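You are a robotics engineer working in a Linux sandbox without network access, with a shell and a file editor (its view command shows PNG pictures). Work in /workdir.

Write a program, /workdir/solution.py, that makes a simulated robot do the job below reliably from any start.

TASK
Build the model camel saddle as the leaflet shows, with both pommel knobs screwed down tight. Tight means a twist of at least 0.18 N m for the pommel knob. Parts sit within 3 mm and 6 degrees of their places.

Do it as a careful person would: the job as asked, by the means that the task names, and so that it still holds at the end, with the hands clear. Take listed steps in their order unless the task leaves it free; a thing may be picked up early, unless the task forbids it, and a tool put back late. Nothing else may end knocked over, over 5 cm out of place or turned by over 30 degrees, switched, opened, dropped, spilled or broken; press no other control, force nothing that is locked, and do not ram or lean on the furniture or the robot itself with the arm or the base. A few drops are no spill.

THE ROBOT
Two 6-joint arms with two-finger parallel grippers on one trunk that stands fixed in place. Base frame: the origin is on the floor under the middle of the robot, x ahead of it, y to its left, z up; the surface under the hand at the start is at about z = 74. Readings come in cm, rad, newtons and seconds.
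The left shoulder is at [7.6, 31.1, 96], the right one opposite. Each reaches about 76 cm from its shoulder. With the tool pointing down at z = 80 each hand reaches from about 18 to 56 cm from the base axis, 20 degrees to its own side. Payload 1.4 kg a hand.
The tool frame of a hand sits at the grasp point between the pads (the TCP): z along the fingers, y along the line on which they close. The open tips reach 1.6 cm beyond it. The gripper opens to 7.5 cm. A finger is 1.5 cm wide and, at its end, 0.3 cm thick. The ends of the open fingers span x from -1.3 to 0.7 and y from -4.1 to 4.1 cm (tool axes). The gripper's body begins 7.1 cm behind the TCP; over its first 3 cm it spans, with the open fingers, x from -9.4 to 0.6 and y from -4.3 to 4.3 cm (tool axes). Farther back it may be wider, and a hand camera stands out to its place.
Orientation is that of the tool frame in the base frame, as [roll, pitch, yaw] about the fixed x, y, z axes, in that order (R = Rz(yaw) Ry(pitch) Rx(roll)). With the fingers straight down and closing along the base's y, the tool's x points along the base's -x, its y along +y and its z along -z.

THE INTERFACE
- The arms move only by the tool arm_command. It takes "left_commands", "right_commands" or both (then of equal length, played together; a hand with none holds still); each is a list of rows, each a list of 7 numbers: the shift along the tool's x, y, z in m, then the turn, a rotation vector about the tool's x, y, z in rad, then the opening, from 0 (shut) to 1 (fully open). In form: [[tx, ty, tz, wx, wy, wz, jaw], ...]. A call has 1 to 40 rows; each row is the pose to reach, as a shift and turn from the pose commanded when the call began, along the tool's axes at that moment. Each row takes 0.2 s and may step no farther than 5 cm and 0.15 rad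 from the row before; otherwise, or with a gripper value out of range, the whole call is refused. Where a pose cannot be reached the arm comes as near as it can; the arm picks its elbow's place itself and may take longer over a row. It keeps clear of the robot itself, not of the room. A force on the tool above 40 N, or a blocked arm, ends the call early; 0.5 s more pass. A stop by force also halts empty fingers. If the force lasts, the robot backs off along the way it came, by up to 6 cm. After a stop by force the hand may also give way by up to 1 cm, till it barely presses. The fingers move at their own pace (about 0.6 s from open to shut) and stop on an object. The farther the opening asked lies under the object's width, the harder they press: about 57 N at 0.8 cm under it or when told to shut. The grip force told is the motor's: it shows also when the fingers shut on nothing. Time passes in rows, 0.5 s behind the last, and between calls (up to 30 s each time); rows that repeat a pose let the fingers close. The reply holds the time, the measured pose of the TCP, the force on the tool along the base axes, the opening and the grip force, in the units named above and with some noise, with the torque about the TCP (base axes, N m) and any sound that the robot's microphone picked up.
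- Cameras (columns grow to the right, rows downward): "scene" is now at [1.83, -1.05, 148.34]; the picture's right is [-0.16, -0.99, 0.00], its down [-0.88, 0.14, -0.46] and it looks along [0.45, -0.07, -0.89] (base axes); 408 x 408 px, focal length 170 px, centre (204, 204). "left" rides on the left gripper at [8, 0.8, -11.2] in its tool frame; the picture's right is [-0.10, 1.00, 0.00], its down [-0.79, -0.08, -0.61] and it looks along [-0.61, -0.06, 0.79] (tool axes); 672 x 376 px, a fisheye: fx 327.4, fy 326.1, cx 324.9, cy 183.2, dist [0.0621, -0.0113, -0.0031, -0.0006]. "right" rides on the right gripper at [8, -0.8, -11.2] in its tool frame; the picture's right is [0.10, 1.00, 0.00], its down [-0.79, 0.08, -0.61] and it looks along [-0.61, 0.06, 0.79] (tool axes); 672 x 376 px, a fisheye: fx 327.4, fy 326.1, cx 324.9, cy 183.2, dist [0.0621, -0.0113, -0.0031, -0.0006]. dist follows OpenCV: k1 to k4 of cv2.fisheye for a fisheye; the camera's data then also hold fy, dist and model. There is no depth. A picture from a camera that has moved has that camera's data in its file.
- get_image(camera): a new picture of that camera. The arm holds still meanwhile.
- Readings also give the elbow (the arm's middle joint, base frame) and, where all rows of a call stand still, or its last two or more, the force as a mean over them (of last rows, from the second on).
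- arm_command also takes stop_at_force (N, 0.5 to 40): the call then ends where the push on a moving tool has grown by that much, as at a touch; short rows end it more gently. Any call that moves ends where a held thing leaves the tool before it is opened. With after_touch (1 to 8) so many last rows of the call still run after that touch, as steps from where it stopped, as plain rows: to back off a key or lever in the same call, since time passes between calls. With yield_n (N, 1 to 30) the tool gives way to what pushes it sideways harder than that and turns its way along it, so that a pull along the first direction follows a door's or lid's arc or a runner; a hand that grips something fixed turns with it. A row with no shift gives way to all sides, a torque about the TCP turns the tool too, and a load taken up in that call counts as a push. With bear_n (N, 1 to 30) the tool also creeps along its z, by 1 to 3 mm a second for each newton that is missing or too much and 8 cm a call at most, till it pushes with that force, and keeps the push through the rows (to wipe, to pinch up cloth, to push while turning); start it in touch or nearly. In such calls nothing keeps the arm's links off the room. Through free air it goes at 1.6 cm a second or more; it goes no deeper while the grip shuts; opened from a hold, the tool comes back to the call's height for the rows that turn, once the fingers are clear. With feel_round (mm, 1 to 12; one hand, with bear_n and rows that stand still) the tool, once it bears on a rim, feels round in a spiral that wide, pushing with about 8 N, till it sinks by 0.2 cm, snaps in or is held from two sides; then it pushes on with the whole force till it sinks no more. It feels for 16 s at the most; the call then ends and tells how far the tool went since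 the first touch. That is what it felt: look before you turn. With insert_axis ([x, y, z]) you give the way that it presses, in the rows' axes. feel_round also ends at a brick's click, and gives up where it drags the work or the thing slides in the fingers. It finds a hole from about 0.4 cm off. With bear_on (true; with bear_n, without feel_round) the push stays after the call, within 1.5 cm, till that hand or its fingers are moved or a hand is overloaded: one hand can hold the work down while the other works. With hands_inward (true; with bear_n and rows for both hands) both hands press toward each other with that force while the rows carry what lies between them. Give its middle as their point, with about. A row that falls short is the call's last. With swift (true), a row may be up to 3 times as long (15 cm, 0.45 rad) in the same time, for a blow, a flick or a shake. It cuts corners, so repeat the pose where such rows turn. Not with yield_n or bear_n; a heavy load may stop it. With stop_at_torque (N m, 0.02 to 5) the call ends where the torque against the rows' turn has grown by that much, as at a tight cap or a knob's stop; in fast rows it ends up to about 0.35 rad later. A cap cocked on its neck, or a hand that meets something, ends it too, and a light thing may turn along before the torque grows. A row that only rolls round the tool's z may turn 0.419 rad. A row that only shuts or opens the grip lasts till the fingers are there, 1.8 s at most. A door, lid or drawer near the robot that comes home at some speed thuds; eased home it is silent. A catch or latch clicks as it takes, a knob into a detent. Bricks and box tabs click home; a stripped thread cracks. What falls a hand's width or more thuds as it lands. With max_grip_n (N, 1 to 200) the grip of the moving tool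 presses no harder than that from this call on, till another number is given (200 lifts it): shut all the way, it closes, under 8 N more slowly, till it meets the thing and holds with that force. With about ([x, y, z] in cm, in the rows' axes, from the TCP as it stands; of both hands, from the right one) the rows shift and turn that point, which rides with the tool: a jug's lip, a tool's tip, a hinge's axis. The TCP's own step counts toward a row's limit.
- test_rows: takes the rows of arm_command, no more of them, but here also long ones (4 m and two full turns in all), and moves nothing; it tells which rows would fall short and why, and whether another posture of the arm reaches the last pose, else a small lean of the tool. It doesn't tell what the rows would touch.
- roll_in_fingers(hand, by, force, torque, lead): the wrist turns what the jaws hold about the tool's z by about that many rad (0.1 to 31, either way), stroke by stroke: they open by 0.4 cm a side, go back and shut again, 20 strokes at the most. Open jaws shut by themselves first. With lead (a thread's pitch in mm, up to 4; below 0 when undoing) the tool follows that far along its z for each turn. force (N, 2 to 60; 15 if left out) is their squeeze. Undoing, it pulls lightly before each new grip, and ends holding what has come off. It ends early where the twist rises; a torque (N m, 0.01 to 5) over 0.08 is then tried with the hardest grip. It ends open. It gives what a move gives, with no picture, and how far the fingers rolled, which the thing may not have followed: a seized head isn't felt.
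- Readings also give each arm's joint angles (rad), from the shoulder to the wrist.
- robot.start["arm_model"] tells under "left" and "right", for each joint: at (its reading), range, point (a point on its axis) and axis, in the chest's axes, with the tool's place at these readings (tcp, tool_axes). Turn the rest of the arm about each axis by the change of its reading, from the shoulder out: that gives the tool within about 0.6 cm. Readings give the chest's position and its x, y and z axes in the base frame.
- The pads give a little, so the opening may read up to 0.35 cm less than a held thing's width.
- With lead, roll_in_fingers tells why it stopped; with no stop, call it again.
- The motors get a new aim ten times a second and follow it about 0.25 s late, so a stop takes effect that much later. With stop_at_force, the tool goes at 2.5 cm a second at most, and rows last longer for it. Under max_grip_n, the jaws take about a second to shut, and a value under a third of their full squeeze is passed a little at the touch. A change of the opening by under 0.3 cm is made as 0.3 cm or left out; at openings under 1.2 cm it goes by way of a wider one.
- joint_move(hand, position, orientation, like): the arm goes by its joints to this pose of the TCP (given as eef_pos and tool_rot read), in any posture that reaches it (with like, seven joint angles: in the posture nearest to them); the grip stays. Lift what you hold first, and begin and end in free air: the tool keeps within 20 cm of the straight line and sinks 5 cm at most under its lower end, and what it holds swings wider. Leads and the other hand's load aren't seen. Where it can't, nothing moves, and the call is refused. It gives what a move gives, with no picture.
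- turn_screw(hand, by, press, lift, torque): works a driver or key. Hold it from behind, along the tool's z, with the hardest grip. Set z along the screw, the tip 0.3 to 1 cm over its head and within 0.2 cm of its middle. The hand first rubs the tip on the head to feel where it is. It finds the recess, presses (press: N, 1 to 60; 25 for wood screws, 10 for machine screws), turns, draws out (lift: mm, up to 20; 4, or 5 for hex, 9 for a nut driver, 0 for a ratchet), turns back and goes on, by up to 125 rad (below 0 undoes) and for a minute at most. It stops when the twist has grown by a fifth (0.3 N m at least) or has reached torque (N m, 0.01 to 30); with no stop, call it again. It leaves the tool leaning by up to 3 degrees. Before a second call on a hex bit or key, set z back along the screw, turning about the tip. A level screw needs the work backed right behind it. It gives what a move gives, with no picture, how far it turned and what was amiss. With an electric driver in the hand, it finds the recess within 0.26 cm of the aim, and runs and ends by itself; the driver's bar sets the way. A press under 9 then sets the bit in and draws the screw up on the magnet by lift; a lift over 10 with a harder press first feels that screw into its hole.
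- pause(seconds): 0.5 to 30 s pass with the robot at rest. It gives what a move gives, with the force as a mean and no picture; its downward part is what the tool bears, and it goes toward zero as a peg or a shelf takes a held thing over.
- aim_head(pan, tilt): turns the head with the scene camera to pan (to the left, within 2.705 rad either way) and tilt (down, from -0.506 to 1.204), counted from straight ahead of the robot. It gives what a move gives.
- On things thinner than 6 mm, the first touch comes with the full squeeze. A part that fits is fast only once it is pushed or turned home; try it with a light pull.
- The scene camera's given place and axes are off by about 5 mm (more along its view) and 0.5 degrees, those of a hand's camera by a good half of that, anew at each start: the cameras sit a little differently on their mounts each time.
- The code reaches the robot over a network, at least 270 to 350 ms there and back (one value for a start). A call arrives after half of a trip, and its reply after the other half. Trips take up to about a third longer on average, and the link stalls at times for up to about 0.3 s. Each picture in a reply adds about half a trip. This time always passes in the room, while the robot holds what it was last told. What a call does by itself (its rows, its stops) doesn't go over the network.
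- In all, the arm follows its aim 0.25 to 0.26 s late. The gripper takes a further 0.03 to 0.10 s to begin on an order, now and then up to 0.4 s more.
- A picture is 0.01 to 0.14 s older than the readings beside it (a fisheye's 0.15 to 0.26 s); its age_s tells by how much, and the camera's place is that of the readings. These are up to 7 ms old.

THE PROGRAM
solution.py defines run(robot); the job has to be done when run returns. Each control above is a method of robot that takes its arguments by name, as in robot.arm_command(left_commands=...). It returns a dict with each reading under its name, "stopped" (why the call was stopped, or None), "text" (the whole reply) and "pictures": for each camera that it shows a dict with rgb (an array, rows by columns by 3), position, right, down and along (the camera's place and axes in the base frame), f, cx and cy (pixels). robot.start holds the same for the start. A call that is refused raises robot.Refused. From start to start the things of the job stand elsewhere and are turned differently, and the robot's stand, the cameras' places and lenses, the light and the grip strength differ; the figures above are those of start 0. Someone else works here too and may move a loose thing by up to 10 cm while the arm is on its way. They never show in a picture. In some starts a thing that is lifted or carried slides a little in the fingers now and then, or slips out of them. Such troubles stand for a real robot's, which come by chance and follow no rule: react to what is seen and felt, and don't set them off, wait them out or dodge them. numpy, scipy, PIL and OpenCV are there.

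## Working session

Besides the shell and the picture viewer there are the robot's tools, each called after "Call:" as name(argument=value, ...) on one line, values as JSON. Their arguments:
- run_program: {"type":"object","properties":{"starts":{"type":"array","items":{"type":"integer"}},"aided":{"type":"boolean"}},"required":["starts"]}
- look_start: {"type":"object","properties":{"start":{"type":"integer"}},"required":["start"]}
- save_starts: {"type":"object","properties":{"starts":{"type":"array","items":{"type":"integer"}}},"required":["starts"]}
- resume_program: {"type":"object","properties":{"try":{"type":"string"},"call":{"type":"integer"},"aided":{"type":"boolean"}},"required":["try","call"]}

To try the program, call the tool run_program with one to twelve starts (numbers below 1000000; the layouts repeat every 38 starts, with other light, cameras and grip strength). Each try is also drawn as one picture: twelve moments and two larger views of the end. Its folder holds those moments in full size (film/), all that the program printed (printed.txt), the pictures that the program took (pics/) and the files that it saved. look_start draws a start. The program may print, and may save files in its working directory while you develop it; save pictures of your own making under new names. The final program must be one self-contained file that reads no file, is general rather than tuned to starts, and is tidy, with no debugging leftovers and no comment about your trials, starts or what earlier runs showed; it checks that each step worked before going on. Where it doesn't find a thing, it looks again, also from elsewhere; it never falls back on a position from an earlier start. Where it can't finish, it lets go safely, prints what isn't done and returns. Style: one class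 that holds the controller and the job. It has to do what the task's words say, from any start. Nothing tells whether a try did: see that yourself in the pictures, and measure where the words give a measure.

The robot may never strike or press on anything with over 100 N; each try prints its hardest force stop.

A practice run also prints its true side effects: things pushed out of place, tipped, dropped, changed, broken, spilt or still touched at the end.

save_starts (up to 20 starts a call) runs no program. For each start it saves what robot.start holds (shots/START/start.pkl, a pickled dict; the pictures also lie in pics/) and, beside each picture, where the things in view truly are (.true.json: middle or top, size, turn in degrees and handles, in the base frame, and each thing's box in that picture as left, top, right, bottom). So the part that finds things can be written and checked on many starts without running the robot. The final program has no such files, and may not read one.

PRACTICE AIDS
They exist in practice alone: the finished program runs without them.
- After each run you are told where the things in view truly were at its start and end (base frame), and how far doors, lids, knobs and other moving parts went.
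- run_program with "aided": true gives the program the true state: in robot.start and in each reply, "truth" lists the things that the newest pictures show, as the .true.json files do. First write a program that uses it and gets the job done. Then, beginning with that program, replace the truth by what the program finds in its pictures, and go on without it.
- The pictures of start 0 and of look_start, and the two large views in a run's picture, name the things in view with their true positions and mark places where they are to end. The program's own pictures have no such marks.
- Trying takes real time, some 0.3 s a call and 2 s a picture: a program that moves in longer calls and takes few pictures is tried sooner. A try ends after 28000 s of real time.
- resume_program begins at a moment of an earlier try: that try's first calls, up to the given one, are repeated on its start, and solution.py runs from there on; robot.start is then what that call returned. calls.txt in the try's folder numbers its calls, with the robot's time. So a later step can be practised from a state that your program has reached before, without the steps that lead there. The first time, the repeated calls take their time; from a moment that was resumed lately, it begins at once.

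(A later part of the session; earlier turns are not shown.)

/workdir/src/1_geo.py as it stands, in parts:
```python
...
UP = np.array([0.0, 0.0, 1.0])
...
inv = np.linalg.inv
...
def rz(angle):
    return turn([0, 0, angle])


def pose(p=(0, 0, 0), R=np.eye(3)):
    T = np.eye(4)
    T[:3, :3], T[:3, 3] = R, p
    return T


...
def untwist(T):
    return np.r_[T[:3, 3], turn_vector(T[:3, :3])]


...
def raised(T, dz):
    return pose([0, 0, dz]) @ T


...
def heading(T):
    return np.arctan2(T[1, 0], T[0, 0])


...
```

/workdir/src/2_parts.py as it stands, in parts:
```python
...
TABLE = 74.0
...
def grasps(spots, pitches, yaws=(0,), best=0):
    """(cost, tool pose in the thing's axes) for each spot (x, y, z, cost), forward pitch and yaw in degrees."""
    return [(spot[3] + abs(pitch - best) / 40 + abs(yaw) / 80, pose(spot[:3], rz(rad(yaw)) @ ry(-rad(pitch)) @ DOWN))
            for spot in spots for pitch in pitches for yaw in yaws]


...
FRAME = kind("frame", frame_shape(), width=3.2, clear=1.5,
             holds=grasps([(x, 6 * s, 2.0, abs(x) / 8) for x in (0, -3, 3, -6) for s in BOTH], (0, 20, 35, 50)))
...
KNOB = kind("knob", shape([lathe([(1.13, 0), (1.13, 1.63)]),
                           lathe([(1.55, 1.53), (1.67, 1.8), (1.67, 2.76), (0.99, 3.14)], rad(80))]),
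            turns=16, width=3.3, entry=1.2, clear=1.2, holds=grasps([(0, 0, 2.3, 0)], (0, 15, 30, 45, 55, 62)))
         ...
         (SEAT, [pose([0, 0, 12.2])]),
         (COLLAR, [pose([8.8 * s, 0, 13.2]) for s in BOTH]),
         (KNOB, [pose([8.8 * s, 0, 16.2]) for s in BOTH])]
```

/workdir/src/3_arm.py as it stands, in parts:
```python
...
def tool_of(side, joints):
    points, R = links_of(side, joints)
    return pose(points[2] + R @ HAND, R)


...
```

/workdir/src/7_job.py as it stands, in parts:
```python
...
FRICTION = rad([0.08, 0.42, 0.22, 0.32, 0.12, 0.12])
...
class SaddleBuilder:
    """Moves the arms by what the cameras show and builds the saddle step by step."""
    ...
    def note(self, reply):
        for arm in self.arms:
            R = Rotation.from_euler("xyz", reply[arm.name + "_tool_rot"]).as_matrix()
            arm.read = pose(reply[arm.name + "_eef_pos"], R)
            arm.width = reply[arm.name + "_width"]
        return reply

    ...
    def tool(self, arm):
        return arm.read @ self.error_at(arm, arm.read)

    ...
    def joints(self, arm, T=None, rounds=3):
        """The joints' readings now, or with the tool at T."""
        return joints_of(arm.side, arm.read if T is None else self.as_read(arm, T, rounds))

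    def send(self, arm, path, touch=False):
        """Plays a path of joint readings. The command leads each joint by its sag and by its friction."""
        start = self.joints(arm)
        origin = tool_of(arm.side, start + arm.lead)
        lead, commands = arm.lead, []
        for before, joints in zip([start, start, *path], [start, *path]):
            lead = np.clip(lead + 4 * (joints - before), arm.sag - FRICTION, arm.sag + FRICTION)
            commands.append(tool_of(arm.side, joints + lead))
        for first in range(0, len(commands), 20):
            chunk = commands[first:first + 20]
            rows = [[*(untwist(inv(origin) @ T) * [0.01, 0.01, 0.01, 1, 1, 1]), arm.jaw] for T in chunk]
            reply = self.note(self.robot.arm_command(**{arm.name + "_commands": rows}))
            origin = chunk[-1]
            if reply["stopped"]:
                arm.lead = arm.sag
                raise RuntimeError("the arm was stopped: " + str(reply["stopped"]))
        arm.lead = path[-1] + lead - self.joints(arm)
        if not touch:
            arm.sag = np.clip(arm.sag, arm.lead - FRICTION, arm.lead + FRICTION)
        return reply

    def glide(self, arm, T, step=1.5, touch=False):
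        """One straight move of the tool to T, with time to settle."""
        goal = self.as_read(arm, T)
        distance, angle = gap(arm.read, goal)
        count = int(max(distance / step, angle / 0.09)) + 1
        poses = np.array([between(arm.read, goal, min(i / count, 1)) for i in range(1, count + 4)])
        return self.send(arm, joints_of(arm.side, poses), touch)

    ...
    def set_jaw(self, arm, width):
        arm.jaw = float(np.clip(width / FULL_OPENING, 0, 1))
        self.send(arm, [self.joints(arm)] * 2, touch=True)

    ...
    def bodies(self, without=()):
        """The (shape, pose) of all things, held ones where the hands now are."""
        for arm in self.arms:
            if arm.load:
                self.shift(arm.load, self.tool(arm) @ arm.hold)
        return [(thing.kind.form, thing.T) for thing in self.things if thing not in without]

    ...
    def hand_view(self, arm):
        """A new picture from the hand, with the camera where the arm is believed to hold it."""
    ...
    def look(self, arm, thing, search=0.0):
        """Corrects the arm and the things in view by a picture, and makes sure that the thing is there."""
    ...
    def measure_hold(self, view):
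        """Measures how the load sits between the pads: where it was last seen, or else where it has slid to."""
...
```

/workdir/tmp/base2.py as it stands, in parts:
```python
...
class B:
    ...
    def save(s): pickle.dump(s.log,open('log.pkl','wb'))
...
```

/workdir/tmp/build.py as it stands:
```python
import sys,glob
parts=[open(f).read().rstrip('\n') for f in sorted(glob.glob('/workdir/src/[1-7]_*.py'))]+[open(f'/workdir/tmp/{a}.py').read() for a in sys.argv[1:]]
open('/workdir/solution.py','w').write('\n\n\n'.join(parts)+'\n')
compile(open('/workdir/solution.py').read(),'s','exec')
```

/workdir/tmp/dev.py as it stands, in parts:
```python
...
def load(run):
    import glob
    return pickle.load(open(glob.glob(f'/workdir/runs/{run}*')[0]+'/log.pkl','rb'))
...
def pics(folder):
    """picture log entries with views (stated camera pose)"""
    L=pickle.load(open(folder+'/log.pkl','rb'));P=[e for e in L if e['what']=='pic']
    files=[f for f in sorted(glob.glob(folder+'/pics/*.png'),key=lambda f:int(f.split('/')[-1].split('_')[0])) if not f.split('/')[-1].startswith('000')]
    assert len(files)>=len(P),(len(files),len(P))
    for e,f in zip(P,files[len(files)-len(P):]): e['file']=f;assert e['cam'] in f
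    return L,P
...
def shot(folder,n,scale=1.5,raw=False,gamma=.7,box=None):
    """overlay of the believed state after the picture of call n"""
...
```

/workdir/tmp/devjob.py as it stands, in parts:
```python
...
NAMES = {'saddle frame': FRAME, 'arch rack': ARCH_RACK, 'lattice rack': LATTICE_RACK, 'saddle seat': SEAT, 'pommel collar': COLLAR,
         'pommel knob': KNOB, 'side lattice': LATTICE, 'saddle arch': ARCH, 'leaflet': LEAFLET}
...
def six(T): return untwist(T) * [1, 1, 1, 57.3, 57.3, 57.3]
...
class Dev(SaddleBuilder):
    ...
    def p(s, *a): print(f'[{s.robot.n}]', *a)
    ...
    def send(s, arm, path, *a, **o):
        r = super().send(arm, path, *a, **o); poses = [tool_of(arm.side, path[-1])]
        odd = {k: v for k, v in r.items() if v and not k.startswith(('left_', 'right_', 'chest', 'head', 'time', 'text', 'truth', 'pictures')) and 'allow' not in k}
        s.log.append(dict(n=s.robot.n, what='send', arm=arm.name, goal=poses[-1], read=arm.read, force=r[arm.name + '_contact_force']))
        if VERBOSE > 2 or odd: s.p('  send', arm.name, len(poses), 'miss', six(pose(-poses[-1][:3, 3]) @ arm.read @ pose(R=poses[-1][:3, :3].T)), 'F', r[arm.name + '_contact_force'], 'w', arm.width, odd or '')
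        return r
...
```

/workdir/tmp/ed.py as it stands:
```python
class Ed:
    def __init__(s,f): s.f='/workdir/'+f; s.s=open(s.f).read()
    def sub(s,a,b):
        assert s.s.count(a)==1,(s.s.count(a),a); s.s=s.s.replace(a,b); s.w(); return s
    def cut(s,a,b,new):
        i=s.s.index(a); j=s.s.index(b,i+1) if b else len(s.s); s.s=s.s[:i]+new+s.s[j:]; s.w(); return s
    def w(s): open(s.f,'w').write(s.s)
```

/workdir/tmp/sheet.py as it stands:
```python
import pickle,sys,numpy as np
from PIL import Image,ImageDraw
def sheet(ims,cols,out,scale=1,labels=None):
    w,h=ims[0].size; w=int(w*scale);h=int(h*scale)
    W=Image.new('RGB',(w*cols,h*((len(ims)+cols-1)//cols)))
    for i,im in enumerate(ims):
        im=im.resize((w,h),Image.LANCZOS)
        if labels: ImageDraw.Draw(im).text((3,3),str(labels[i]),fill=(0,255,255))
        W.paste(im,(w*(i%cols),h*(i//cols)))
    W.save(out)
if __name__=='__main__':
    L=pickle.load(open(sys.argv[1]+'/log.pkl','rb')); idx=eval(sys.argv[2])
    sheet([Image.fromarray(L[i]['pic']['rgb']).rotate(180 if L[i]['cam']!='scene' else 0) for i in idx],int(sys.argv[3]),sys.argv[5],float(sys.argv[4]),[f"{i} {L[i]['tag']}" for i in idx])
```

View /workdir/runs/015_start0/film.png

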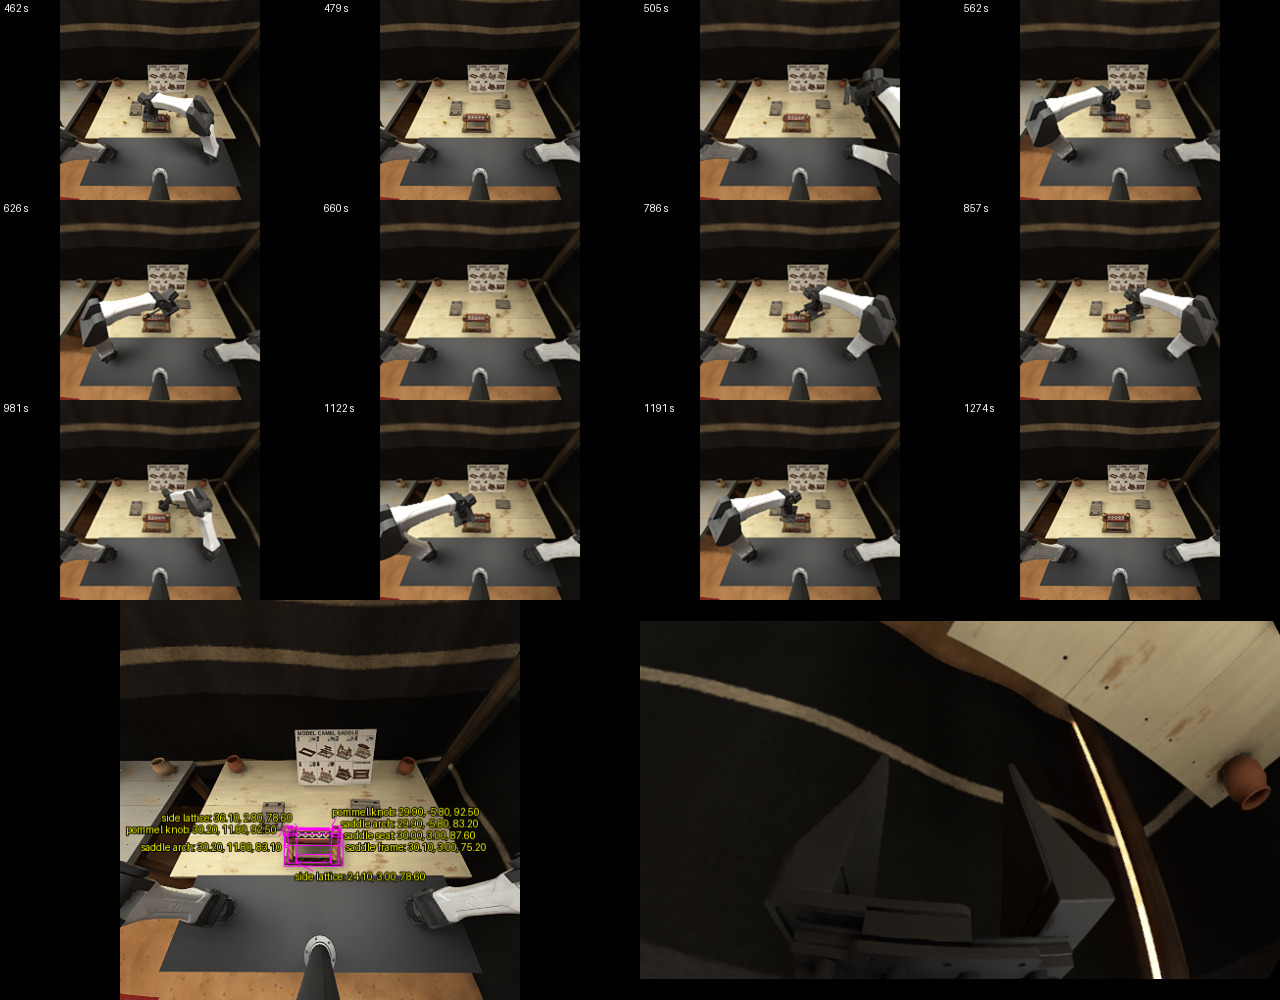

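```bash
cd /workdir && grep -n -B26 -A3 'fingers rolled' runs/015_start0/printed.txt | grep -v -E 'chest|head|elbow|joint|left_' | head -70; ls runs/015_start0; cat runs/015_start0/*.json 2>/dev/null | head -c 1500
```

```text
19-[130]   hold knob 0.77 0.74 n30 c0 [ 0.11 -0.04  0.19  0.03  0.05 -0.  ] true-believed [-0.4  -0.   -0.21] yaw -0.0 tilt 0/0.1
20-[130]  picked w 3.25 error [-0.07  0.08 -0.15 -0.65 -1.8  -0.94]
21-[130] INSERT knob [ 0.   0.  15.3]
22-[143]  down 0 more; miss [0.02 0.02 0.04] [-0.01 -0.16  0.19] true-believed [-0.06  0.05 -0.11] yaw -0.0 tilt 0/0.2
23-time_s: 785.6
33-right_eef_pos: [30.07, -6.3, 92.57]
34-right_tool_rot: [-3.115, 0.024, 1.963]
35-right_contact_force: [0.5, -0.2, 0.8]
36-right_mean force: [-0.03, 0.03, -0.3]
37-right_torque: [0.01, 0.01, 0.02]
38-right_width: 7.49
39-right_grip_force: 0.2
45:fingers rolled: 3.7
46-strokes: 5
47-time_s: 857.0
57-right_eef_pos: [30.27, -6.6, 91.45]
58-right_tool_rot: [-3.105, 0.031, 1.745]
59-right_contact_force: [0.2, -1.0, 0.6]
60-right_mean force: [-0.6, -0.23, -0.11]
61-right_torque: [-0.01, 0.0, 0.03]
62-right_width: 7.49
63-right_grip_force: 0.1
69:fingers rolled: 0.052
70-strokes: 3
71-time_s: 930.7
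81-right_eef_pos: [30.21, -6.79, 90.44]
82-right_tool_rot: [-3.115, 0.016, 1.737]
83-right_contact_force: [1.3, 0.6, -0.2]
84-right_mean force: [0.23, 0.12, 0.28]
85-right_torque: [-0.01, -0.01, 0.03]
86-right_width: 7.49
87-right_grip_force: 0.1
93:fingers rolled: 0.052
94-strokes: 3
95-[154]  truth frame [30.1, 3.0] 89.0  arch[ 8.7  -0.05  0.9 ] y0 t0 lattice[-0.1  6.   0.9] y0 t0 collar[ 8.7  -0.05 13.4 ] y-68 t0 arch[-8.9   0.04  0.9 ] y0 t0 lattice[-0.1 -6.   0.9] y0 t0 collar[-8.9   0.14 13.4 ] y65 t0 seat[-0.1 -0.  12.2] y-1 t0 knob[-8.9   0.04 16.9 ] y38 t0
96-[154] PICK right knob [ 61.36 -29.11  74.  ] at [0.  0.  2.3] pitch 30 yaw -158
--
101-[197]  down 0 more; miss [-0.11  0.   -0.18] [ 0.16  0.22 -0.02] 
102-[201]  picked w 3.3 error [0.65 0.04 0.43 2.91 1.18 1.39]
103-[201] INSERT knob [ 0.   0.  15.3]
104-[215]  down 1 more; miss [-0.07  0.02 -0.17] [ 0.13  0.17 -0.08] true-believed [-0.09  0.17 -0.1 ] yaw 0.0 tilt 1/0.2
105-time_s: 1121.9
115-right_eef_pos: [17.0, -59.28, 100.27]
116-right_tool_rot: [3.134, 0.204, 1.946]
117-right_contact_force: [0.5, -1.5, -0.3]
118-right_mean force: [0.59, -0.6, 0.25]
119-right_torque: [0.0, 0.01, 0.02]
120-right_width: 5.72
121-right_grip_force: 0.1
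127:fingers rolled: 3.194
128-strokes: 5
129-time_s: 1191.0
139-right_eef_pos: [17.0, -59.28, 100.27]
140-right_tool_rot: [3.134, 0.204, 1.946]
141-right_contact_force: [0.1, -0.7, -0.1]
142-right_mean force: [0.47, -0.73, 0.27]
143-right_torque: [0.03, -0.04, 0.02]
144-right_width: 5.72
145-right_grip_force: 0.1
151:fingers rolled: 0.052
152-strokes: 3
153-time_s: 1254.8
163-right_eef_pos: [16.99, -59.28, 100.27]
164-right_tool_rot: [3.134, 0.204, 1.946]
165-right_contact_force: [0.3, -0.4, 0.1]
166-right_mean force: [0.33, -0.78, 0.16]
167-right_torque: [-0.03, 0.0, 0.0]
168-right_width: 5.72
169-right_grip_force: 0.0
175:fingers rolled: 2.129
calls.txt
film
film.png
log.pkl
pics
printed.txt
solution.py
```

```bash
cd /workdir && cat > tmp/t.py <<'E'
exec(open('/workdir/tmp/dev.py').read())
F='runs/015_start0'
L,P=pics(F)
ims=[]
for e in P:
    if 139<=e['n']<=154 or 211<=e['n']<=227:
        print(e['n'],[ (t['centre'],t['foot_top_z'],t['yaw'],t['tilt'],{k:v for k,v in t.items() if k not in('name','centre','size','yaw','tilt','foot_top_z','box')}) for t in e['truth'] if t['name']=='pommel knob' and t['centre'][2]>80])
W=Image.new('RGB',(450*4,420*2))
for i,n in enumerate((143,145,147,154,215,219,223,227)):
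    W.paste(shot(F,n,1.5,raw=True,box=(190,70,490,350)),(450*(i%4),420*(i//4)))
W.save('tmp/v.png')
E
python3 tmp/t.py
```

```text
139 [([29.8, -5.7, 93.7], [92.1, 95.2], -24.0, 0, {})]
141 [([29.8, -5.8, 93.4], [91.9, 95.0], -24.0, 0, {})]
143 [([30.0, -5.8, 93.2], [91.6, 94.7], -24.0, 0, {})]
145 [([30.0, -5.9, 92.5], [91.0, 94.1], -24.0, 0, {})]
147 [([30.0, -5.9, 92.5], [90.9, 94.0], 126.0, 0, {})]
149 [([30.0, -5.9, 92.5], [90.9, 94.0], 127.0, 0, {})]
151 [([29.9, -5.9, 92.5], [90.9, 94.0], 127.0, 0, {})]
154 [([29.9, -5.9, 92.5], [90.9, 94.0], 127.0, 0, {})]
211 [([30.5, 11.8, 93.4], [91.8, 95.0], -133.0, 1, {}), ([29.9, -5.9, 92.5], [90.9, 94.0], 127.0, 0, {})]
213 [([30.5, 11.9, 92.9], [91.4, 94.5], -133.0, 1, {}), ([29.9, -5.9, 92.5], [90.9, 94.0], 127.0, 0, {})]
215 [([30.4, 11.7, 93.0], [91.4, 94.6], -134.0, 1, {}), ([29.9, -5.9, 92.5], [90.9, 94.0], 127.0, 0, {})]
217 [([30.4, 11.7, 92.6], [91.0, 94.2], -134.0, 1, {}), ([29.9, -5.9, 92.5], [90.9, 94.0], 127.0, 0, {})]
219 [([30.3, 11.8, 92.5], [90.9, 94.1], 47.0, 0, {}), ([29.9, -5.9, 92.5], [90.9, 94.0], 127.0, 0, {})]
221 [([30.2, 11.8, 92.5], [90.9, 94.0], 47.0, 0, {}), ([29.9, -5.9, 92.5], [90.9, 94.0], 127.0, 0, {})]
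223 [([30.2, 11.8, 92.5], [90.9, 94.0], -72.0, 0, {}), ([29.9, -5.8, 92.5], [90.9, 94.0], 127.0, 0, {})]
227 [([30.2, 11.8, 92.5], [90.9, 94.0], -72.0, 0, {}), ([29.9, -5.8, 92.5], [90.9, 94.0], 127.0, 0, {})]
```

View /workdir/tmp/v.png

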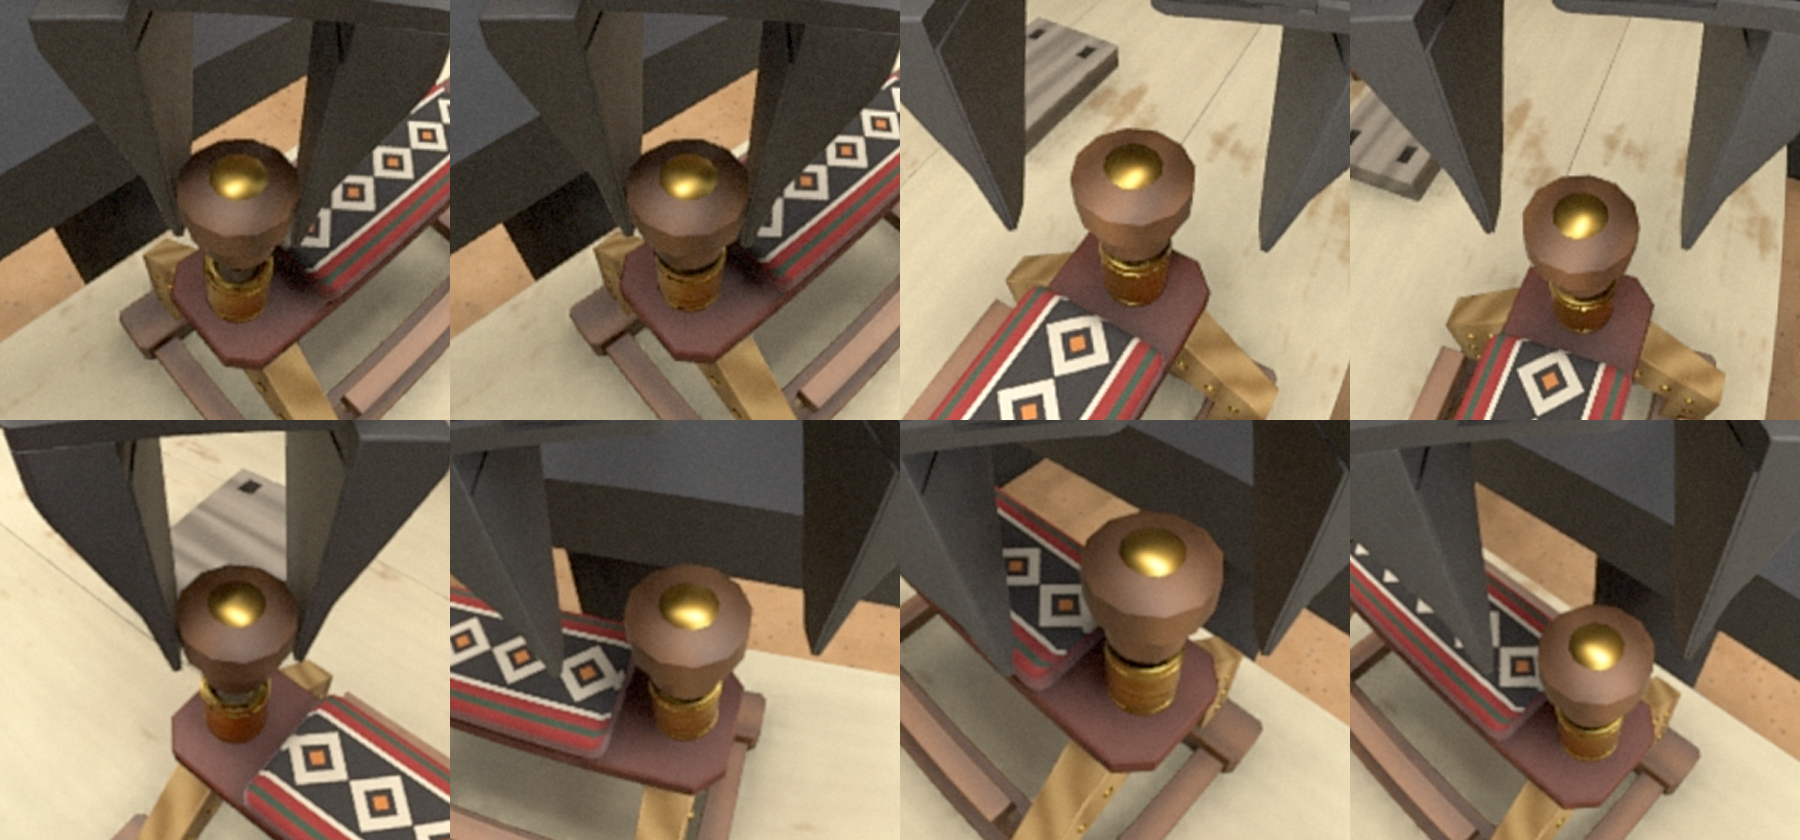

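```bash
cd /workdir && cat > tmp/exp.py <<'E'
def tinfo(s):
    tr = s.robot.truth; fr = [t for t in tr if t['name'] == 'saddle frame']; k = [t for t in tr if t['name'] == 'pommel knob' and t['centre'][2] > 85]
    return ' '.join(f"K{t['centre']} {t['foot_top_z']} y{t['yaw']} t{t['tilt']}" for t in k) + ' '.join(f" F{t['centre']} y{t['yaw']} t{t['tilt']}" for t in fr)
def screw(s, arm, base, local):
    thing = arm.load
    s.glide(arm, raised(base.T @ local, 0.6) @ inv(arm.hold), 0.15, touch=True)
    s.measure_hold(s.look(arm, base)); s.p('on', tinfo(s), 'believed', (s.tool(arm) @ arm.hold)[:3, 3])
    hold = inv(arm.hold); height = 0.6
    def at(a): return pose((base.T @ local)[:3, 3] + height * UP, rz(a)) @ grasp
    grasp = KNOB.grasps[0][1]
    for n in range(12):
        a = heading(s.tool(arm) @ inv(grasp))
        while s.joints(arm, at(a - 0.8))[5] > -1.8:
            path = [s.joints(arm, at(a - x)) for x in np.r_[np.linspace(0.1, 0.8, 8), 0.8, 0.8]]; a -= 0.8
            r = s.send(arm, path, touch=True)
            s.hand_view(arm)
            s.p('roll', round(s.joints(arm)[5], 2), 'miss', six(inv(at(a)) @ s.tool(arm)), 'F', r[arm.name + '_contact_force'], 'T', r[arm.name + '_torque'], tinfo(s), r.get('sound', ''))
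            if abs(r[arm.name + '_torque'][2]) > 0.3: raise RuntimeError('torque')
        s.bodies(); arm.load, thing.base = None, s.frame; thing.T = raised(base.T @ local, height)
        s.set_jaw(arm, 5.5)
        path = []
        while s.joints(arm, at(a + 0.1))[5] < 1.7:
            a += 0.1; path.append(s.joints(arm, at(a)))
        s.send(arm, path + path[-1:] * 2)
        for _ in range(2):
            s.look(arm, base); s.glide(arm, at(a), 0.5)
        s.look(arm, base)
        s.p('back miss', six(inv(at(a)) @ s.tool(arm)), tinfo(s))
        s.set_jaw(arm, 0); height = max(height - 0.06, 0.2)
    raise RuntimeError('end')
Dev.screw = screw
E
sed -i 's/pose(\[8.8 \* s, 0, 13.2\])/pose([8.8 * s, 0, 13.4])/; s/pose(\[8.8 \* s, 0, 16.2\])/pose([8.8 * s, 0, 16.4])/' src/2_parts.py; python3 tmp/build.py devjob aided exp; sed -n 366,372p runs/015_start0/calls.txt
```

```text
366 644.2 s get_image
367 646.2 s arm_command
368 648.5 s arm_command
369 648.9 s get_image
370 651.1 s arm_command
371 656.4 s arm_command
372 660.5 s arm_command
```

Call:
resume_program(try="015_start0", call=369, aided=true)

```text
start 0: the program ran to its end; ended at 1135 s after 257 calls; force stops 0; side effects: saddle knob is still touched; picture: runs/016_start0/film.png
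truly, at the start (base frame, cm): saddle frame middle [40.3, 3.3, 75.2], turned 144.0 degrees; saddle arch middle [46.4, 27.6, 83.3], turned -88.0 degrees; side lattice middle [48.1, -23.7, 78.7], turned -93.0 degrees; pommel collar middle [31.1, 32.3, 75.5], turned 114.0 degrees; saddle arch middle [46.6, 21.2, 83.3], turned -88.0 degrees; side lattice middle [54.1, -24.0, 78.7], turned -93.0 degrees; pommel collar middle [58.8, 34.5, 75.5], turned 44.0 degrees; saddle seat middle [33.0, -35.6, 75.3], turned -131.0 degrees; pommel knob middle [61.1, -29.1, 75.5], turned 164.0 degrees; pommel knob middle [37.9, -17.0, 75.5], turned -143.0 degrees; arch rack middle [46.5, 24.4, 75.3], turned -88.0 degrees; lattice rack middle [51.1, -23.9, 75.3], turned -93.0 degrees
truly, at the end (base frame, cm): saddle frame middle [30.1, 3.0, 75.2], turned 89.0 degrees; saddle arch middle [30.3, 11.8, 83.2], turned 89.0 degrees; side lattice middle [24.2, 3.0, 78.6], turned -91.0 degrees; pommel collar middle [30.3, 11.7, 88.9], turned 21.0 degrees; saddle arch middle [29.9, -5.8, 83.2], turned -91.0 degrees; side lattice middle [36.1, 2.8, 78.6], turned -91.0 degrees; pommel collar middle [30.0, -5.8, 88.9], turned -24.0 degrees; saddle seat middle [30.2, 2.9, 87.6], turned -91.0 degrees; pommel knob middle [61.1, -29.1, 75.5], turned 164.0 degrees; pommel knob middle [29.9, -5.8, 92.0], turned -53.0 degrees; lattice rack middle [51.1, -23.9, 75.3], turned -93.0 degrees; arch rack middle [46.5, 24.4, 75.3], turned -88.0 degrees
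 [-0.1, 0.0, 0.0] T [0.03, 0.13, 0.05] K[29.9, -5.8, 92.2] [90.6, 93.7] y91.0 t0 F[30.1, 3.0, 75.2] y89.0 t0 
[210] roll 0.19 miss [-0.14  0.09 -0.05 -0.36  0.09 -0.53] F [-0.8, -0.8, -1.1] T [0.04, 0.01, 0.04] K[30.0, -5.7, 92.1] [90.6, 93.7] y45.0 t0 F[30.1, 3.0, 75.2] y89.0 t0 
[212] roll -0.53 miss [-0.15  0.19 -0.04 -0.33 -0.   -0.48] F [-0.3, 0.1, -0.2] T [0.04, -0.08, 0.04] K[30.0, -5.7, 92.1] [90.5, 93.7] y-1.0 t0 F[30.1, 3.0, 75.2] y89.0 t0 
[214] roll -1.27 miss [-0.06  0.18  0.02 -0.43 -0.01 -0.22] F [1.2, 0.1, 0.5] T [-0.06, 0.0, 0.03] K[29.9, -5.8, 92.1] [90.5, 93.6] y-47.0 t0 F[30.1, 3.0, 75.2] y89.0 t0 
[222] back miss [-0.07  0.02 -0.01 -0.22  0.02 -0.44] K[29.9, -5.8, 92.1] [90.5, 93.6] y-47.0 t0 F[30.1, 3.0, 75.2] y89.0 t0
[225] roll 0.91 miss [-0.08 -0.03 -0.13 -0.3  -0.12 -0.53] F [-0.8, -0.9, -0.3] T [0.0, -0.06, 0.03] K[30.0, -5.8, 92.1] [90.5, 93.6] y-92.0 t0 F[30.1, 3.0, 75.2] y89.0 t0 
[227] roll 0.19 miss [-0.15  0.01 -0.17 -0.43 -0.06 -0.19] F [-0.5, -0.4, -0.5] T [-0.05, -0.11, 0.07] K[30.0, -5.8, 92.1] [90.5, 93.6] y-139.0 t0 F[30.1, 3.0, 75.2] y89.0 t0 
[229] roll -0.52 miss [-0.16  0.08 -0.14 -0.56 -0.14 -0.32] F [0.8, 1.4, -0.6] T [-0.13, -0.11, 0.04] K[30.0, -5.9, 92.1] [90.5, 93.6] y176.0 t0 F[30.1, 3.0, 75.2] y89.0 t0 
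[231] roll -1.27 miss [-0.16  0.05 -0.06 -0.59  0.23 -0.11] F [2.2, 0.9, 2.7] T [-0.12, 0.06, 0.03] K[29.9, -5.9, 92.0] [90.5, 93.6] y130.0 t0 F[30.1, 3.0, 75.2] y89.0 t0 
[239] back miss [ 0.01 -0.05 -0.02  0.05  0.07  0.04] K[29.9, -5.9, 92.0] [90.5, 93.6] y130.0 t0 F[30.1, 3.0, 75.2] y89.0 t0
[242] roll 0.91 miss [-0.1  -0.02 -0.06 -0.06  0.12 -0.68] F [-1.2, -1.4, -0.3] T [-0.02, -0.08, 0.02] K[30.0, -5.7, 92.0] [90.5, 93.6] y85.0 t0 F[30.1, 3.0, 75.2] y89.0 t0 
[244] roll 0.19 miss [-0.15 -0.   -0.12 -0.3   0.15 -0.52] F [-1.2, -0.9, 0.6] T [-0.03, -0.1, 0.01] K[30.1, -5.8, 92.1] [90.5, 93.6] y39.0 t0 F[30.1, 3.0, 75.2] y89.0 t0 
[246] roll -0.51 miss [-0.17  0.02 -0.07 -0.27  0.02 -0.72] F [1.3, 1.6, -0.3] T [-0.09, -0.1, 0.03] K[30.0, -5.9, 92.0] [90.5, 93.6] y-7.0 t0 F[30.1, 3.0, 75.2] y89.0 t0 
[248] roll -1.26 miss [-0.08  0.07 -0.02 -0.36  0.14 -0.46] F [1.5, 1.8, 0.3] T [-0.11, 0.05, 0.01] K[29.9, -5.9, 92.0] [90.4, 93.6] y-53.0 t1 F[30.1, 3.0, 75.2] y89.0 t0 
[256] back miss [ 0.05 -0.06 -0.1   0.15 -0.05 -0.07] K[29.9, -5.8, 92.0] [90.4, 93.5] y-53.0 t0 F[30.1, 3.0, 75.2] y89.0 t0
[257] FAILED RuntimeError('end') screw:1382 < insert:1100 < insert:1286 < fit_next:1200 < build:1208 < build:1311
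```

```bash
cd /workdir && grep -E 'roll|on K|FAIL' runs/016_start0/printed.txt | sed -E 's/miss \[[^]]*\]//' | cut -c1-150 | awk 'NR<8 || NR%2==0'
```

```text
[61] on K[30.2, -5.8, 92.6] [91.0, 94.2] y156.0 t0 F[30.1, 3.0, 75.2] y89.0 t0 believed [30.14 -5.89 91.1 ]
[72] roll 0.91  F [0.0, -1.4, 1.7] T [0.0, 0.17, 0.02] K[30.0, -5.9, 92.5] [91.0, 94.1] y111.0 t0 F[30.1, 3.0, 75.2] y89.0 t0 
[74] roll 0.19  F [-0.7, -0.7, -0.3] T [-0.03, -0.01, 0.03] K[30.0, -5.8, 92.5] [91.0, 94.1] y65.0 t0 F[30.1, 3.0, 75.2] y89.0 t0 
[76] roll -0.52  F [-0.4, 1.9, 1.6] T [-0.05, -0.1, 0.04] K[30.0, -5.9, 92.5] [91.0, 94.1] y19.0 t0 F[30.1, 3.0, 75.2] y89.0 t0 
[78] roll -1.26  F [-0.3, 0.3, -0.4] T [-0.01, -0.07, 0.07] K[30.1, -5.9, 92.5] [91.0, 94.1] y-26.0 t0 F[30.1, 3.0, 75.2] y89.0 t0 
[89] roll 0.91  F [-0.9, -0.2, 1.2] T [0.02, 0.17, -0.01] K[30.0, -5.8, 92.5] [90.9, 94.0] y-71.0 t0 F[30.1, 3.0, 75.2] y89.0 t0 
[91] roll 0.19  F [-0.9, 0.8, 0.1] T [0.02, -0.02, 0.04] K[30.0, -5.8, 92.5] [90.9, 94.0] y-117.0 t0 F[30.1, 3.0, 75.2] y89.0 t0 
[93] roll -0.52  F [2.6, 0.2, 0.9] T [0.01, 0.02, 0.06] K[30.1, -5.9, 92.5] [90.9, 94.0] y-163.0 t0 F[30.1, 3.0, 75.2] y89.0 t0 
[106] roll 0.9  F [-1.0, -0.6, 0.3] T [-0.01, 0.04, 0.04] K[30.0, -5.8, 92.4] [90.9, 94.0] y106.0 t0 F[30.1, 3.0, 75.2] y89.0 t0 
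[110] roll -0.53  F [-0.5, -0.1, -0.6] T [-0.03, -0.09, 0.06] K[30.1, -5.9, 92.4] [90.9, 94.0] y14.0 t0 F[30.1, 3.0, 75.2] y89.0 t0 
[123] roll 0.9  F [0.6, -0.6, -0.5] T [0.01, -0.1, 0.08] K[30.1, -5.6, 92.4] [90.8, 94.0] y-76.0 t1 F[30.1, 3.0, 75.2] y89.0 t0 
[127] roll -0.53  F [0.6, 0.9, -1.3] T [-0.04, -0.08, 0.05] K[30.1, -5.8, 92.4] [90.8, 94.0] y-167.0 t0 F[30.1, 3.0, 75.2] y89.0 t0 
[140] roll 0.91  F [0.2, -2.1, 0.1] T [0.05, 0.09, 0.14] K[30.0, -5.8, 92.4] [90.8, 93.9] y102.0 t0 F[30.1, 3.0, 75.2] y89.0 t0 
[144] roll -0.52  F [0.3, 0.9, -0.4] T [0.02, -0.02, 0.01] K[30.0, -5.7, 92.3] [90.7, 93.9] y10.0 t0 F[30.1, 3.0, 75.2] y89.0 t0 
[157] roll 0.9  F [-1.5, -2.6, 0.7] T [0.06, -0.16, 0.1] K[30.1, -5.7, 92.3] [90.7, 93.9] y-81.0 t1 F[30.1, 3.0, 75.2] y89.0 t0 
[161] roll -0.53  F [1.0, 1.6, -0.3] T [-0.08, -0.08, 0.05] K[30.2, -5.9, 92.3] [90.7, 93.9] y-172.0 t0 F[30.1, 3.0, 75.2] y89.0 t0 
[174] roll 0.91  F [-0.5, -0.7, 0.3] T [0.04, 0.07, 0.07] K[30.0, -5.7, 92.2] [90.7, 93.8] y96.0 t0 F[30.1, 3.0, 75.2] y89.0 t0 
[178] roll -0.52  F [0.4, 0.1, 0.1] T [-0.02, -0.09, 0.04] K[30.1, -5.8, 92.2] [90.7, 93.8] y5.0 t0 F[30.1, 3.0, 75.2] y89.0 t0 
[191] roll 0.91  F [-1.2, -0.8, 0.8] T [-0.03, -0.06, 0.04] K[30.0, -5.7, 92.2] [90.6, 93.8] y-86.0 t1 F[30.1, 3.0, 75.2] y89.0 t0 
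[195] roll -0.53  F [0.5, 1.5, -0.5] T [-0.03, -0.01, 0.02] K[30.1, -5.8, 92.2] [90.6, 93.8] y-178.0 t0 F[30.1, 3.0, 75.2] y89.0 t0 
[208] roll 0.91  F [-0.1, 0.0, 0.0] T [0.03, 0.13, 0.05] K[29.9, -5.8, 92.2] [90.6, 93.7] y91.0 t0 F[30.1, 3.0, 75.2] y89.0 t0 
[212] roll -0.53  F [-0.3, 0.1, -0.2] T [0.04, -0.08, 0.04] K[30.0, -5.7, 92.1] [90.5, 93.7] y-1.0 t0 F[30.1, 3.0, 75.2] y89.0 t0 
[225] roll 0.91  F [-0.8, -0.9, -0.3] T [0.0, -0.06, 0.03] K[30.0, -5.8, 92.1] [90.5, 93.6] y-92.0 t0 F[30.1, 3.0, 75.2] y89.0 t0 
[229] roll -0.52  F [0.8, 1.4, -0.6] T [-0.13, -0.11, 0.04] K[30.0, -5.9, 92.1] [90.5, 93.6] y176.0 t0 F[30.1, 3.0, 75.2] y89.0 t0 
[242] roll 0.91  F [-1.2, -1.4, -0.3] T [-0.02, -0.08, 0.02] K[30.0, -5.7, 92.0] [90.5, 93.6] y85.0 t0 F[30.1, 3.0, 75.2] y89.0 t0 
[246] roll -0.51  F [1.3, 1.6, -0.3] T [-0.09, -0.1, 0.03] K[30.0, -5.9, 92.0] [90.5, 93.6] y-7.0 t0 F[30.1, 3.0, 75.2] y89.0 t0 
[257] FAILED RuntimeError('end') screw:1382 < insert:1100 < insert:1286 < fit_next:1200 < build:1208 < build:1311
```

```bash
cd /workdir && cat > tmp/mkstate.py <<'E'
# usage: mkstate.py folder  -> tmp/state.py embeds the last snapshot
import sys,base64
exec(open('/workdir/tmp/dev.py').read())
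L=pickle.load(open(sys.argv[1]+'/log.pkl','rb'));n=int(sys.argv[2]) if len(sys.argv)>2 else 1e9
s=[e for e in L if 'things' in e and e['n']<=n][-1]
open('/workdir/tmp/state.py','w').write(f'''import base64
STATE = pickle.loads(base64.b64decode({base64.b64encode(pickle.dumps(dict(arms=s['arms'],things=s['things'])))!r}))
def restore(s):
    K = {{k.name: k for k in NAMES.values()}}
    s.things = [Record(**dict(t, tag=object(), kind=K[t['kind']])) for t in STATE['things']]
    for t in s.things: t.base = None if t.base is None else s.things[t.base]
    for a, d in zip(s.arms, STATE['arms']):
        vars(a).update({{k: v for k, v in d.items() if k not in ('read', 'width')}}); a.load = None if a.load is None else s.things[a.load]
    s.frame = next(t for t in s.things if t.kind is FRAME)
''')
E
python3 tmp/mkstate.py runs/016_start0; cat > tmp/exp2.py <<'E'
def build(s):
    restore(s); arm = s.arms[1]; arm.jaw = 0
    knob = [t for t in s.things if t.kind is KNOB and t.base][0]; grasp = KNOB.grasps[0][1]
    def at(a): return pose([*knob.T[:2, 3], TABLE + 16.55], rz(a)) @ grasp
    a = heading(s.tool(arm) @ inv(grasp)); top = 0
    for n in range(3):
        while s.joints(arm, at(a - 0.15))[5] > -1.8:
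            step = 0.3 if top < 0.1 else 0.1
            path = [s.joints(arm, at(a - x)) for x in np.r_[np.linspace(0.03, step, 4), step, step]]; a -= step
            r = s.send(arm, path, touch=True); q = s.robot.pause(seconds=1)
            s.hand_view(arm); top = r[arm.name + '_torque'][2]
            s.p('roll', round(s.joints(arm)[5], 2), 'miss', six(inv(at(a)) @ s.tool(arm))[5].round(1), 'T', r[arm.name + '_torque'], q[arm.name + '_torque'], tinfo(s), [k for k in q if 'mean' in k] if n == 0 and a > 9 else '')
            fr = [t for t in s.robot.truth if t['name'] == 'saddle frame'][0]
            if top > 0.5 or abs(fr['yaw'] - 89) > 15: return s.set_jaw(arm, 5.5), s.hand_view(arm), s.p(tinfo(s))
        s.set_jaw(arm, 5.5)
        path = []
        while s.joints(arm, at(a + 0.1))[5] < 1.7:
            a += 0.1; path.append(s.joints(arm, at(a)))
        s.send(arm, path + path[-1:] * 2)
        for _ in range(2):
            s.look(arm, knob); s.glide(arm, at(a), 0.5)
        s.set_jaw(arm, 0)
SaddleBuilder.build = build
E
python3 tmp/build.py devjob aided exp state exp2; tail -2 runs/016_start0/calls.txt
```

```text
625 1133.3 s get_image
626 1135.3 s arm_command
```

Call:
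resume_program(try="016_start0", call=626, aided=true)

```text
start 0: the program ran to its end; ended at 1219 s after 54 calls; force stops 0; side effects: none; picture: runs/017_start0/film.png
truly, at the start (base frame, cm): saddle frame middle [40.3, 3.3, 75.2], turned 144.0 degrees; saddle arch middle [46.4, 27.6, 83.3], turned -88.0 degrees; side lattice middle [48.1, -23.7, 78.7], turned -93.0 degrees; pommel collar middle [31.1, 32.3, 75.5], turned 114.0 degrees; saddle arch middle [46.6, 21.2, 83.3], turned -88.0 degrees; side lattice middle [54.1, -24.0, 78.7], turned -93.0 degrees; pommel collar middle [58.8, 34.5, 75.5], turned 44.0 degrees; saddle seat middle [33.0, -35.6, 75.3], turned -131.0 degrees; pommel knob middle [61.1, -29.1, 75.5], turned 164.0 degrees; pommel knob middle [37.9, -17.0, 75.5], turned -143.0 degrees; arch rack middle [46.5, 24.4, 75.3], turned -88.0 degrees; lattice rack middle [51.1, -23.9, 75.3], turned -93.0 degrees
truly, at the end (base frame, cm): saddle frame middle [32.8, 2.3, 75.2], turned 69.0 degrees; saddle arch middle [35.9, 10.5, 83.1], turned 69.0 degrees; side lattice middle [27.2, 4.4, 78.6], turned -110.0 degrees; pommel collar middle [35.9, 10.5, 88.9], turned 1.0 degrees; saddle arch middle [29.6, -5.9, 83.2], turned -111.0 degrees; side lattice middle [38.4, 0.2, 78.6], turned -111.0 degrees; pommel collar middle [29.7, -5.9, 88.9], turned -48.0 degrees; saddle seat middle [32.8, 2.4, 87.5], turned -111.0 degrees; pommel knob middle [29.6, -5.9, 91.9], turned 116.0 degrees; lattice rack middle [51.1, -23.9, 75.3], turned -93.0 degrees; arch rack middle [46.5, 24.4, 75.3], turned -88.0 degrees
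[7] roll 1.39 miss -0.5 T [0.07, -0.09, 0.01] [0.06, -0.09, 0.06] K[29.9, -5.8, 92.0] [90.4, 93.5] y-70.0 t0 F[30.1, 3.0, 75.2] y89.0 t0 
[10] roll 1.1 miss -0.6 T [0.02, -0.14, 0.01] [0.03, -0.09, 0.06] K[29.9, -5.8, 92.0] [90.4, 93.5] y-87.0 t0 F[30.1, 3.0, 75.2] y89.0 t0 
[13] roll 0.83 miss -0.7 T [-0.03, -0.16, 0.06] [0.01, -0.14, 0.02] K[29.9, -5.9, 92.0] [90.4, 93.5] y-104.0 t0 F[30.1, 3.0, 75.2] y89.0 t0 
[16] roll 0.55 miss -0.6 T [0.03, -0.15, 0.03] [0.0, -0.17, 0.03] K[30.0, -5.8, 92.0] [90.4, 93.6] y-121.0 t0 F[30.1, 3.0, 75.2] y89.0 t0 
[19] roll 0.28 miss -0.6 T [-0.06, -0.06, -0.02] [-0.04, -0.08, 0.04] K[30.0, -5.8, 92.0] [90.4, 93.6] y-139.0 t0 F[30.1, 3.0, 75.2] y89.0 t0 
[22] roll 0.01 miss -0.4 T [-0.07, -0.22, 0.02] [-0.1, -0.25, 0.0] K[30.0, -5.9, 92.0] [90.4, 93.5] y-156.0 t0 F[30.1, 3.0, 75.2] y89.0 t0 
[25] roll -0.25 miss -0.5 T [-0.17, -0.19, -0.04] [-0.23, -0.17, 0.03] K[30.0, -6.0, 92.0] [90.4, 93.5] y-173.0 t0 F[30.1, 3.0, 75.2] y89.0 t0 
[28] roll -0.51 miss -0.6 T [-0.18, -0.09, 0.06] [-0.21, -0.12, 0.01] K[29.9, -6.0, 92.0] [90.4, 93.5] y170.0 t1 F[30.1, 3.0, 75.2] y89.0 t0 
[31] roll -0.77 miss -1.3 T [-0.22, -0.08, 0.15] [-0.17, -0.05, 0.13] K[29.9, -6.0, 92.0] [90.4, 93.5] y154.0 t1 F[30.1, 3.0, 75.2] y89.0 t0 
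[34] roll -0.85 miss -1.9 T [-0.23, -0.05, 0.21] [-0.24, -0.05, 0.17] K[29.9, -6.1, 92.0] [90.4, 93.5] y149.0 t1 F[30.1, 3.0, 75.2] y89.0 t0 
[37] roll -0.94 miss -2.1 T [-0.18, 0.02, 0.21] [-0.22, 0.0, 0.23] K[29.9, -6.1, 92.0] [90.4, 93.5] y143.0 t1 F[30.1, 3.0, 75.2] y89.0 t0 
[40] roll -1.03 miss -2.9 T [-0.27, -0.01, 0.31] [-0.24, 0.01, 0.3] K[29.7, -6.1, 92.0] [90.4, 93.5] y138.0 t1 F[30.3, 2.9, 75.2] y87.0 t0 
[43] roll -1.12 miss -2.6 T [-0.25, 0.05, 0.32] [-0.26, 0.07, 0.33] K[29.6, -6.3, 92.0] [90.4, 93.5] y132.0 t1 F[30.7, 2.7, 75.2] y83.0 t0 
[46] roll -1.22 miss -2.5 T [-0.22, 0.06, 0.27] [-0.19, 0.07, 0.22] K[29.6, -6.3, 92.0] [90.4, 93.5] y127.0 t1 F[31.3, 2.5, 75.2] y79.0 t0 
[49] roll -1.31 miss -2.8 T [-0.22, 0.04, 0.27] [-0.18, 0.02, 0.26] K[29.6, -6.2, 92.0] [90.4, 93.5] y122.0 t1 F[32.0, 2.4, 75.2] y74.0 t0 
[52] roll -1.41 miss -2.8 T [-0.2, 0.04, 0.3] [-0.19, 0.01, 0.25] K[29.6, -6.1, 92.0] [90.4, 93.5] y116.0 t1 F[32.8, 2.3, 75.2] y69.0 t0 
[54] K[29.6, -5.9, 91.9] [90.4, 93.5] y116.0 t0 F[32.8, 2.3, 75.2] y69.0 t0
```

```bash
cd /workdir && python3 - <<'E'
exec(open('tmp/ed.py').read())
e=Ed('src/7_job.py')
e.cut("    def send(self, arm, path, touch=False):","    def glide(",'''    def send(self, arm, path, touch=False, **limits):
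        """Plays a path of joint readings. The command leads each joint by its sag and by its friction."""
        start = self.joints(arm)
        origin = tool_of(arm.side, start + arm.lead)
        lead, commands = arm.lead, []
        for before, joints in zip([start, start, *path], [start, *path]):
            lead = np.clip(lead + 4 * (joints - before), arm.sag - FRICTION, arm.sag + FRICTION)
            commands.append(tool_of(arm.side, joints + lead))
        size = 40 if limits else 20
        for first in range(0, len(commands), size):
            chunk = commands[first:first + size]
            rows = [[*(untwist(inv(origin) @ T) * [0.01, 0.01, 0.01, 1, 1, 1]), arm.jaw] for T in chunk]
            reply = self.note(self.robot.arm_command(**{arm.name + "_commands": rows}, **limits))
            origin = chunk[-1]
            if reply["stopped"]:
                arm.lead = arm.sag
                if limits:
                    return reply
                raise RuntimeError("the arm was stopped: " + str(reply["stopped"]))
        arm.lead = path[-1] + lead - self.joints(arm)
        if not touch:
            arm.sag = np.clip(arm.sag, arm.lead - FRICTION, arm.lead + FRICTION)
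        return reply

''')
E
cat > tmp/exp2.py <<'E'
def build(s):
    restore(s); arm = s.arms[1]; arm.jaw = 0
    knob = [t for t in s.things if t.kind is KNOB and t.base][0]; grasp = KNOB.grasps[0][1]
    def at(a, h=0): return pose([*knob.T[:2, 3], TABLE + 16.55 + h], rz(a)) @ grasp
    def tell(w, r, G):
        q = s.robot.pause(seconds=1); s.hand_view(arm)
        s.p(w, 'roll', round(s.joints(arm)[5], 2), 'miss', six(inv(G) @ s.tool(arm)), 'F', q['right_mean force'], 'T', r['right_torque'], q['right_torque'], tinfo(s), r['stopped'])
    a = heading(s.tool(arm) @ inv(grasp))
    for h in (0, -.4, -.8, -1.2, -1.6):
        r = s.glide(arm, at(a, h), .4, touch=True); tell(h, r, at(a, 0))
    for lim, step, ang in ((.15, .1, 3), (.22, .04, 1.2), (.3, .04, 1.2)):
        a = heading(s.tool(arm) @ inv(grasp))
        path = [s.joints(arm, at(a, h)) for h in (-.4, -.8, -1.2, -1.2)] + [s.joints(arm, at(a - x, -1.2)) for x in np.r_[np.arange(step, ang, step), ang, ang]]
        r = s.send(arm, path, touch=True, stop_at_torque=lim); tell('stop', r, at(a, 0))
        if lim == .15: print([k for k in r if not k.startswith('left')])
        arm.jaw = 5.5 / 7.5; r = s.note(s.robot.arm_command(right_commands=[[0] * 6 + [arm.jaw]] * 3)); tell('open', r, at(a, 0)); arm.lead = arm.sag
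        a = heading(s.tool(arm) @ inv(grasp))
        path = []
        while s.joints(arm, at(a + 0.1))[5] < 1.7:
            a += 0.1; path.append(s.joints(arm, at(a)))
        r = s.send(arm, path + path[-1:] * 2); tell('back', r, at(a))
        for _ in range(2):
            s.look(arm, knob); s.glide(arm, at(a), 0.5)
        s.set_jaw(arm, 0)
SaddleBuilder.build = build
E
sed -i 's/if VERBOSE > 2 or odd:/if VERBOSE > 2 or odd and not o.get("stop_at_torque"):/' tmp/devjob.py; python3 tmp/build.py devjob aided exp state exp2
```

```text
(no output)
```

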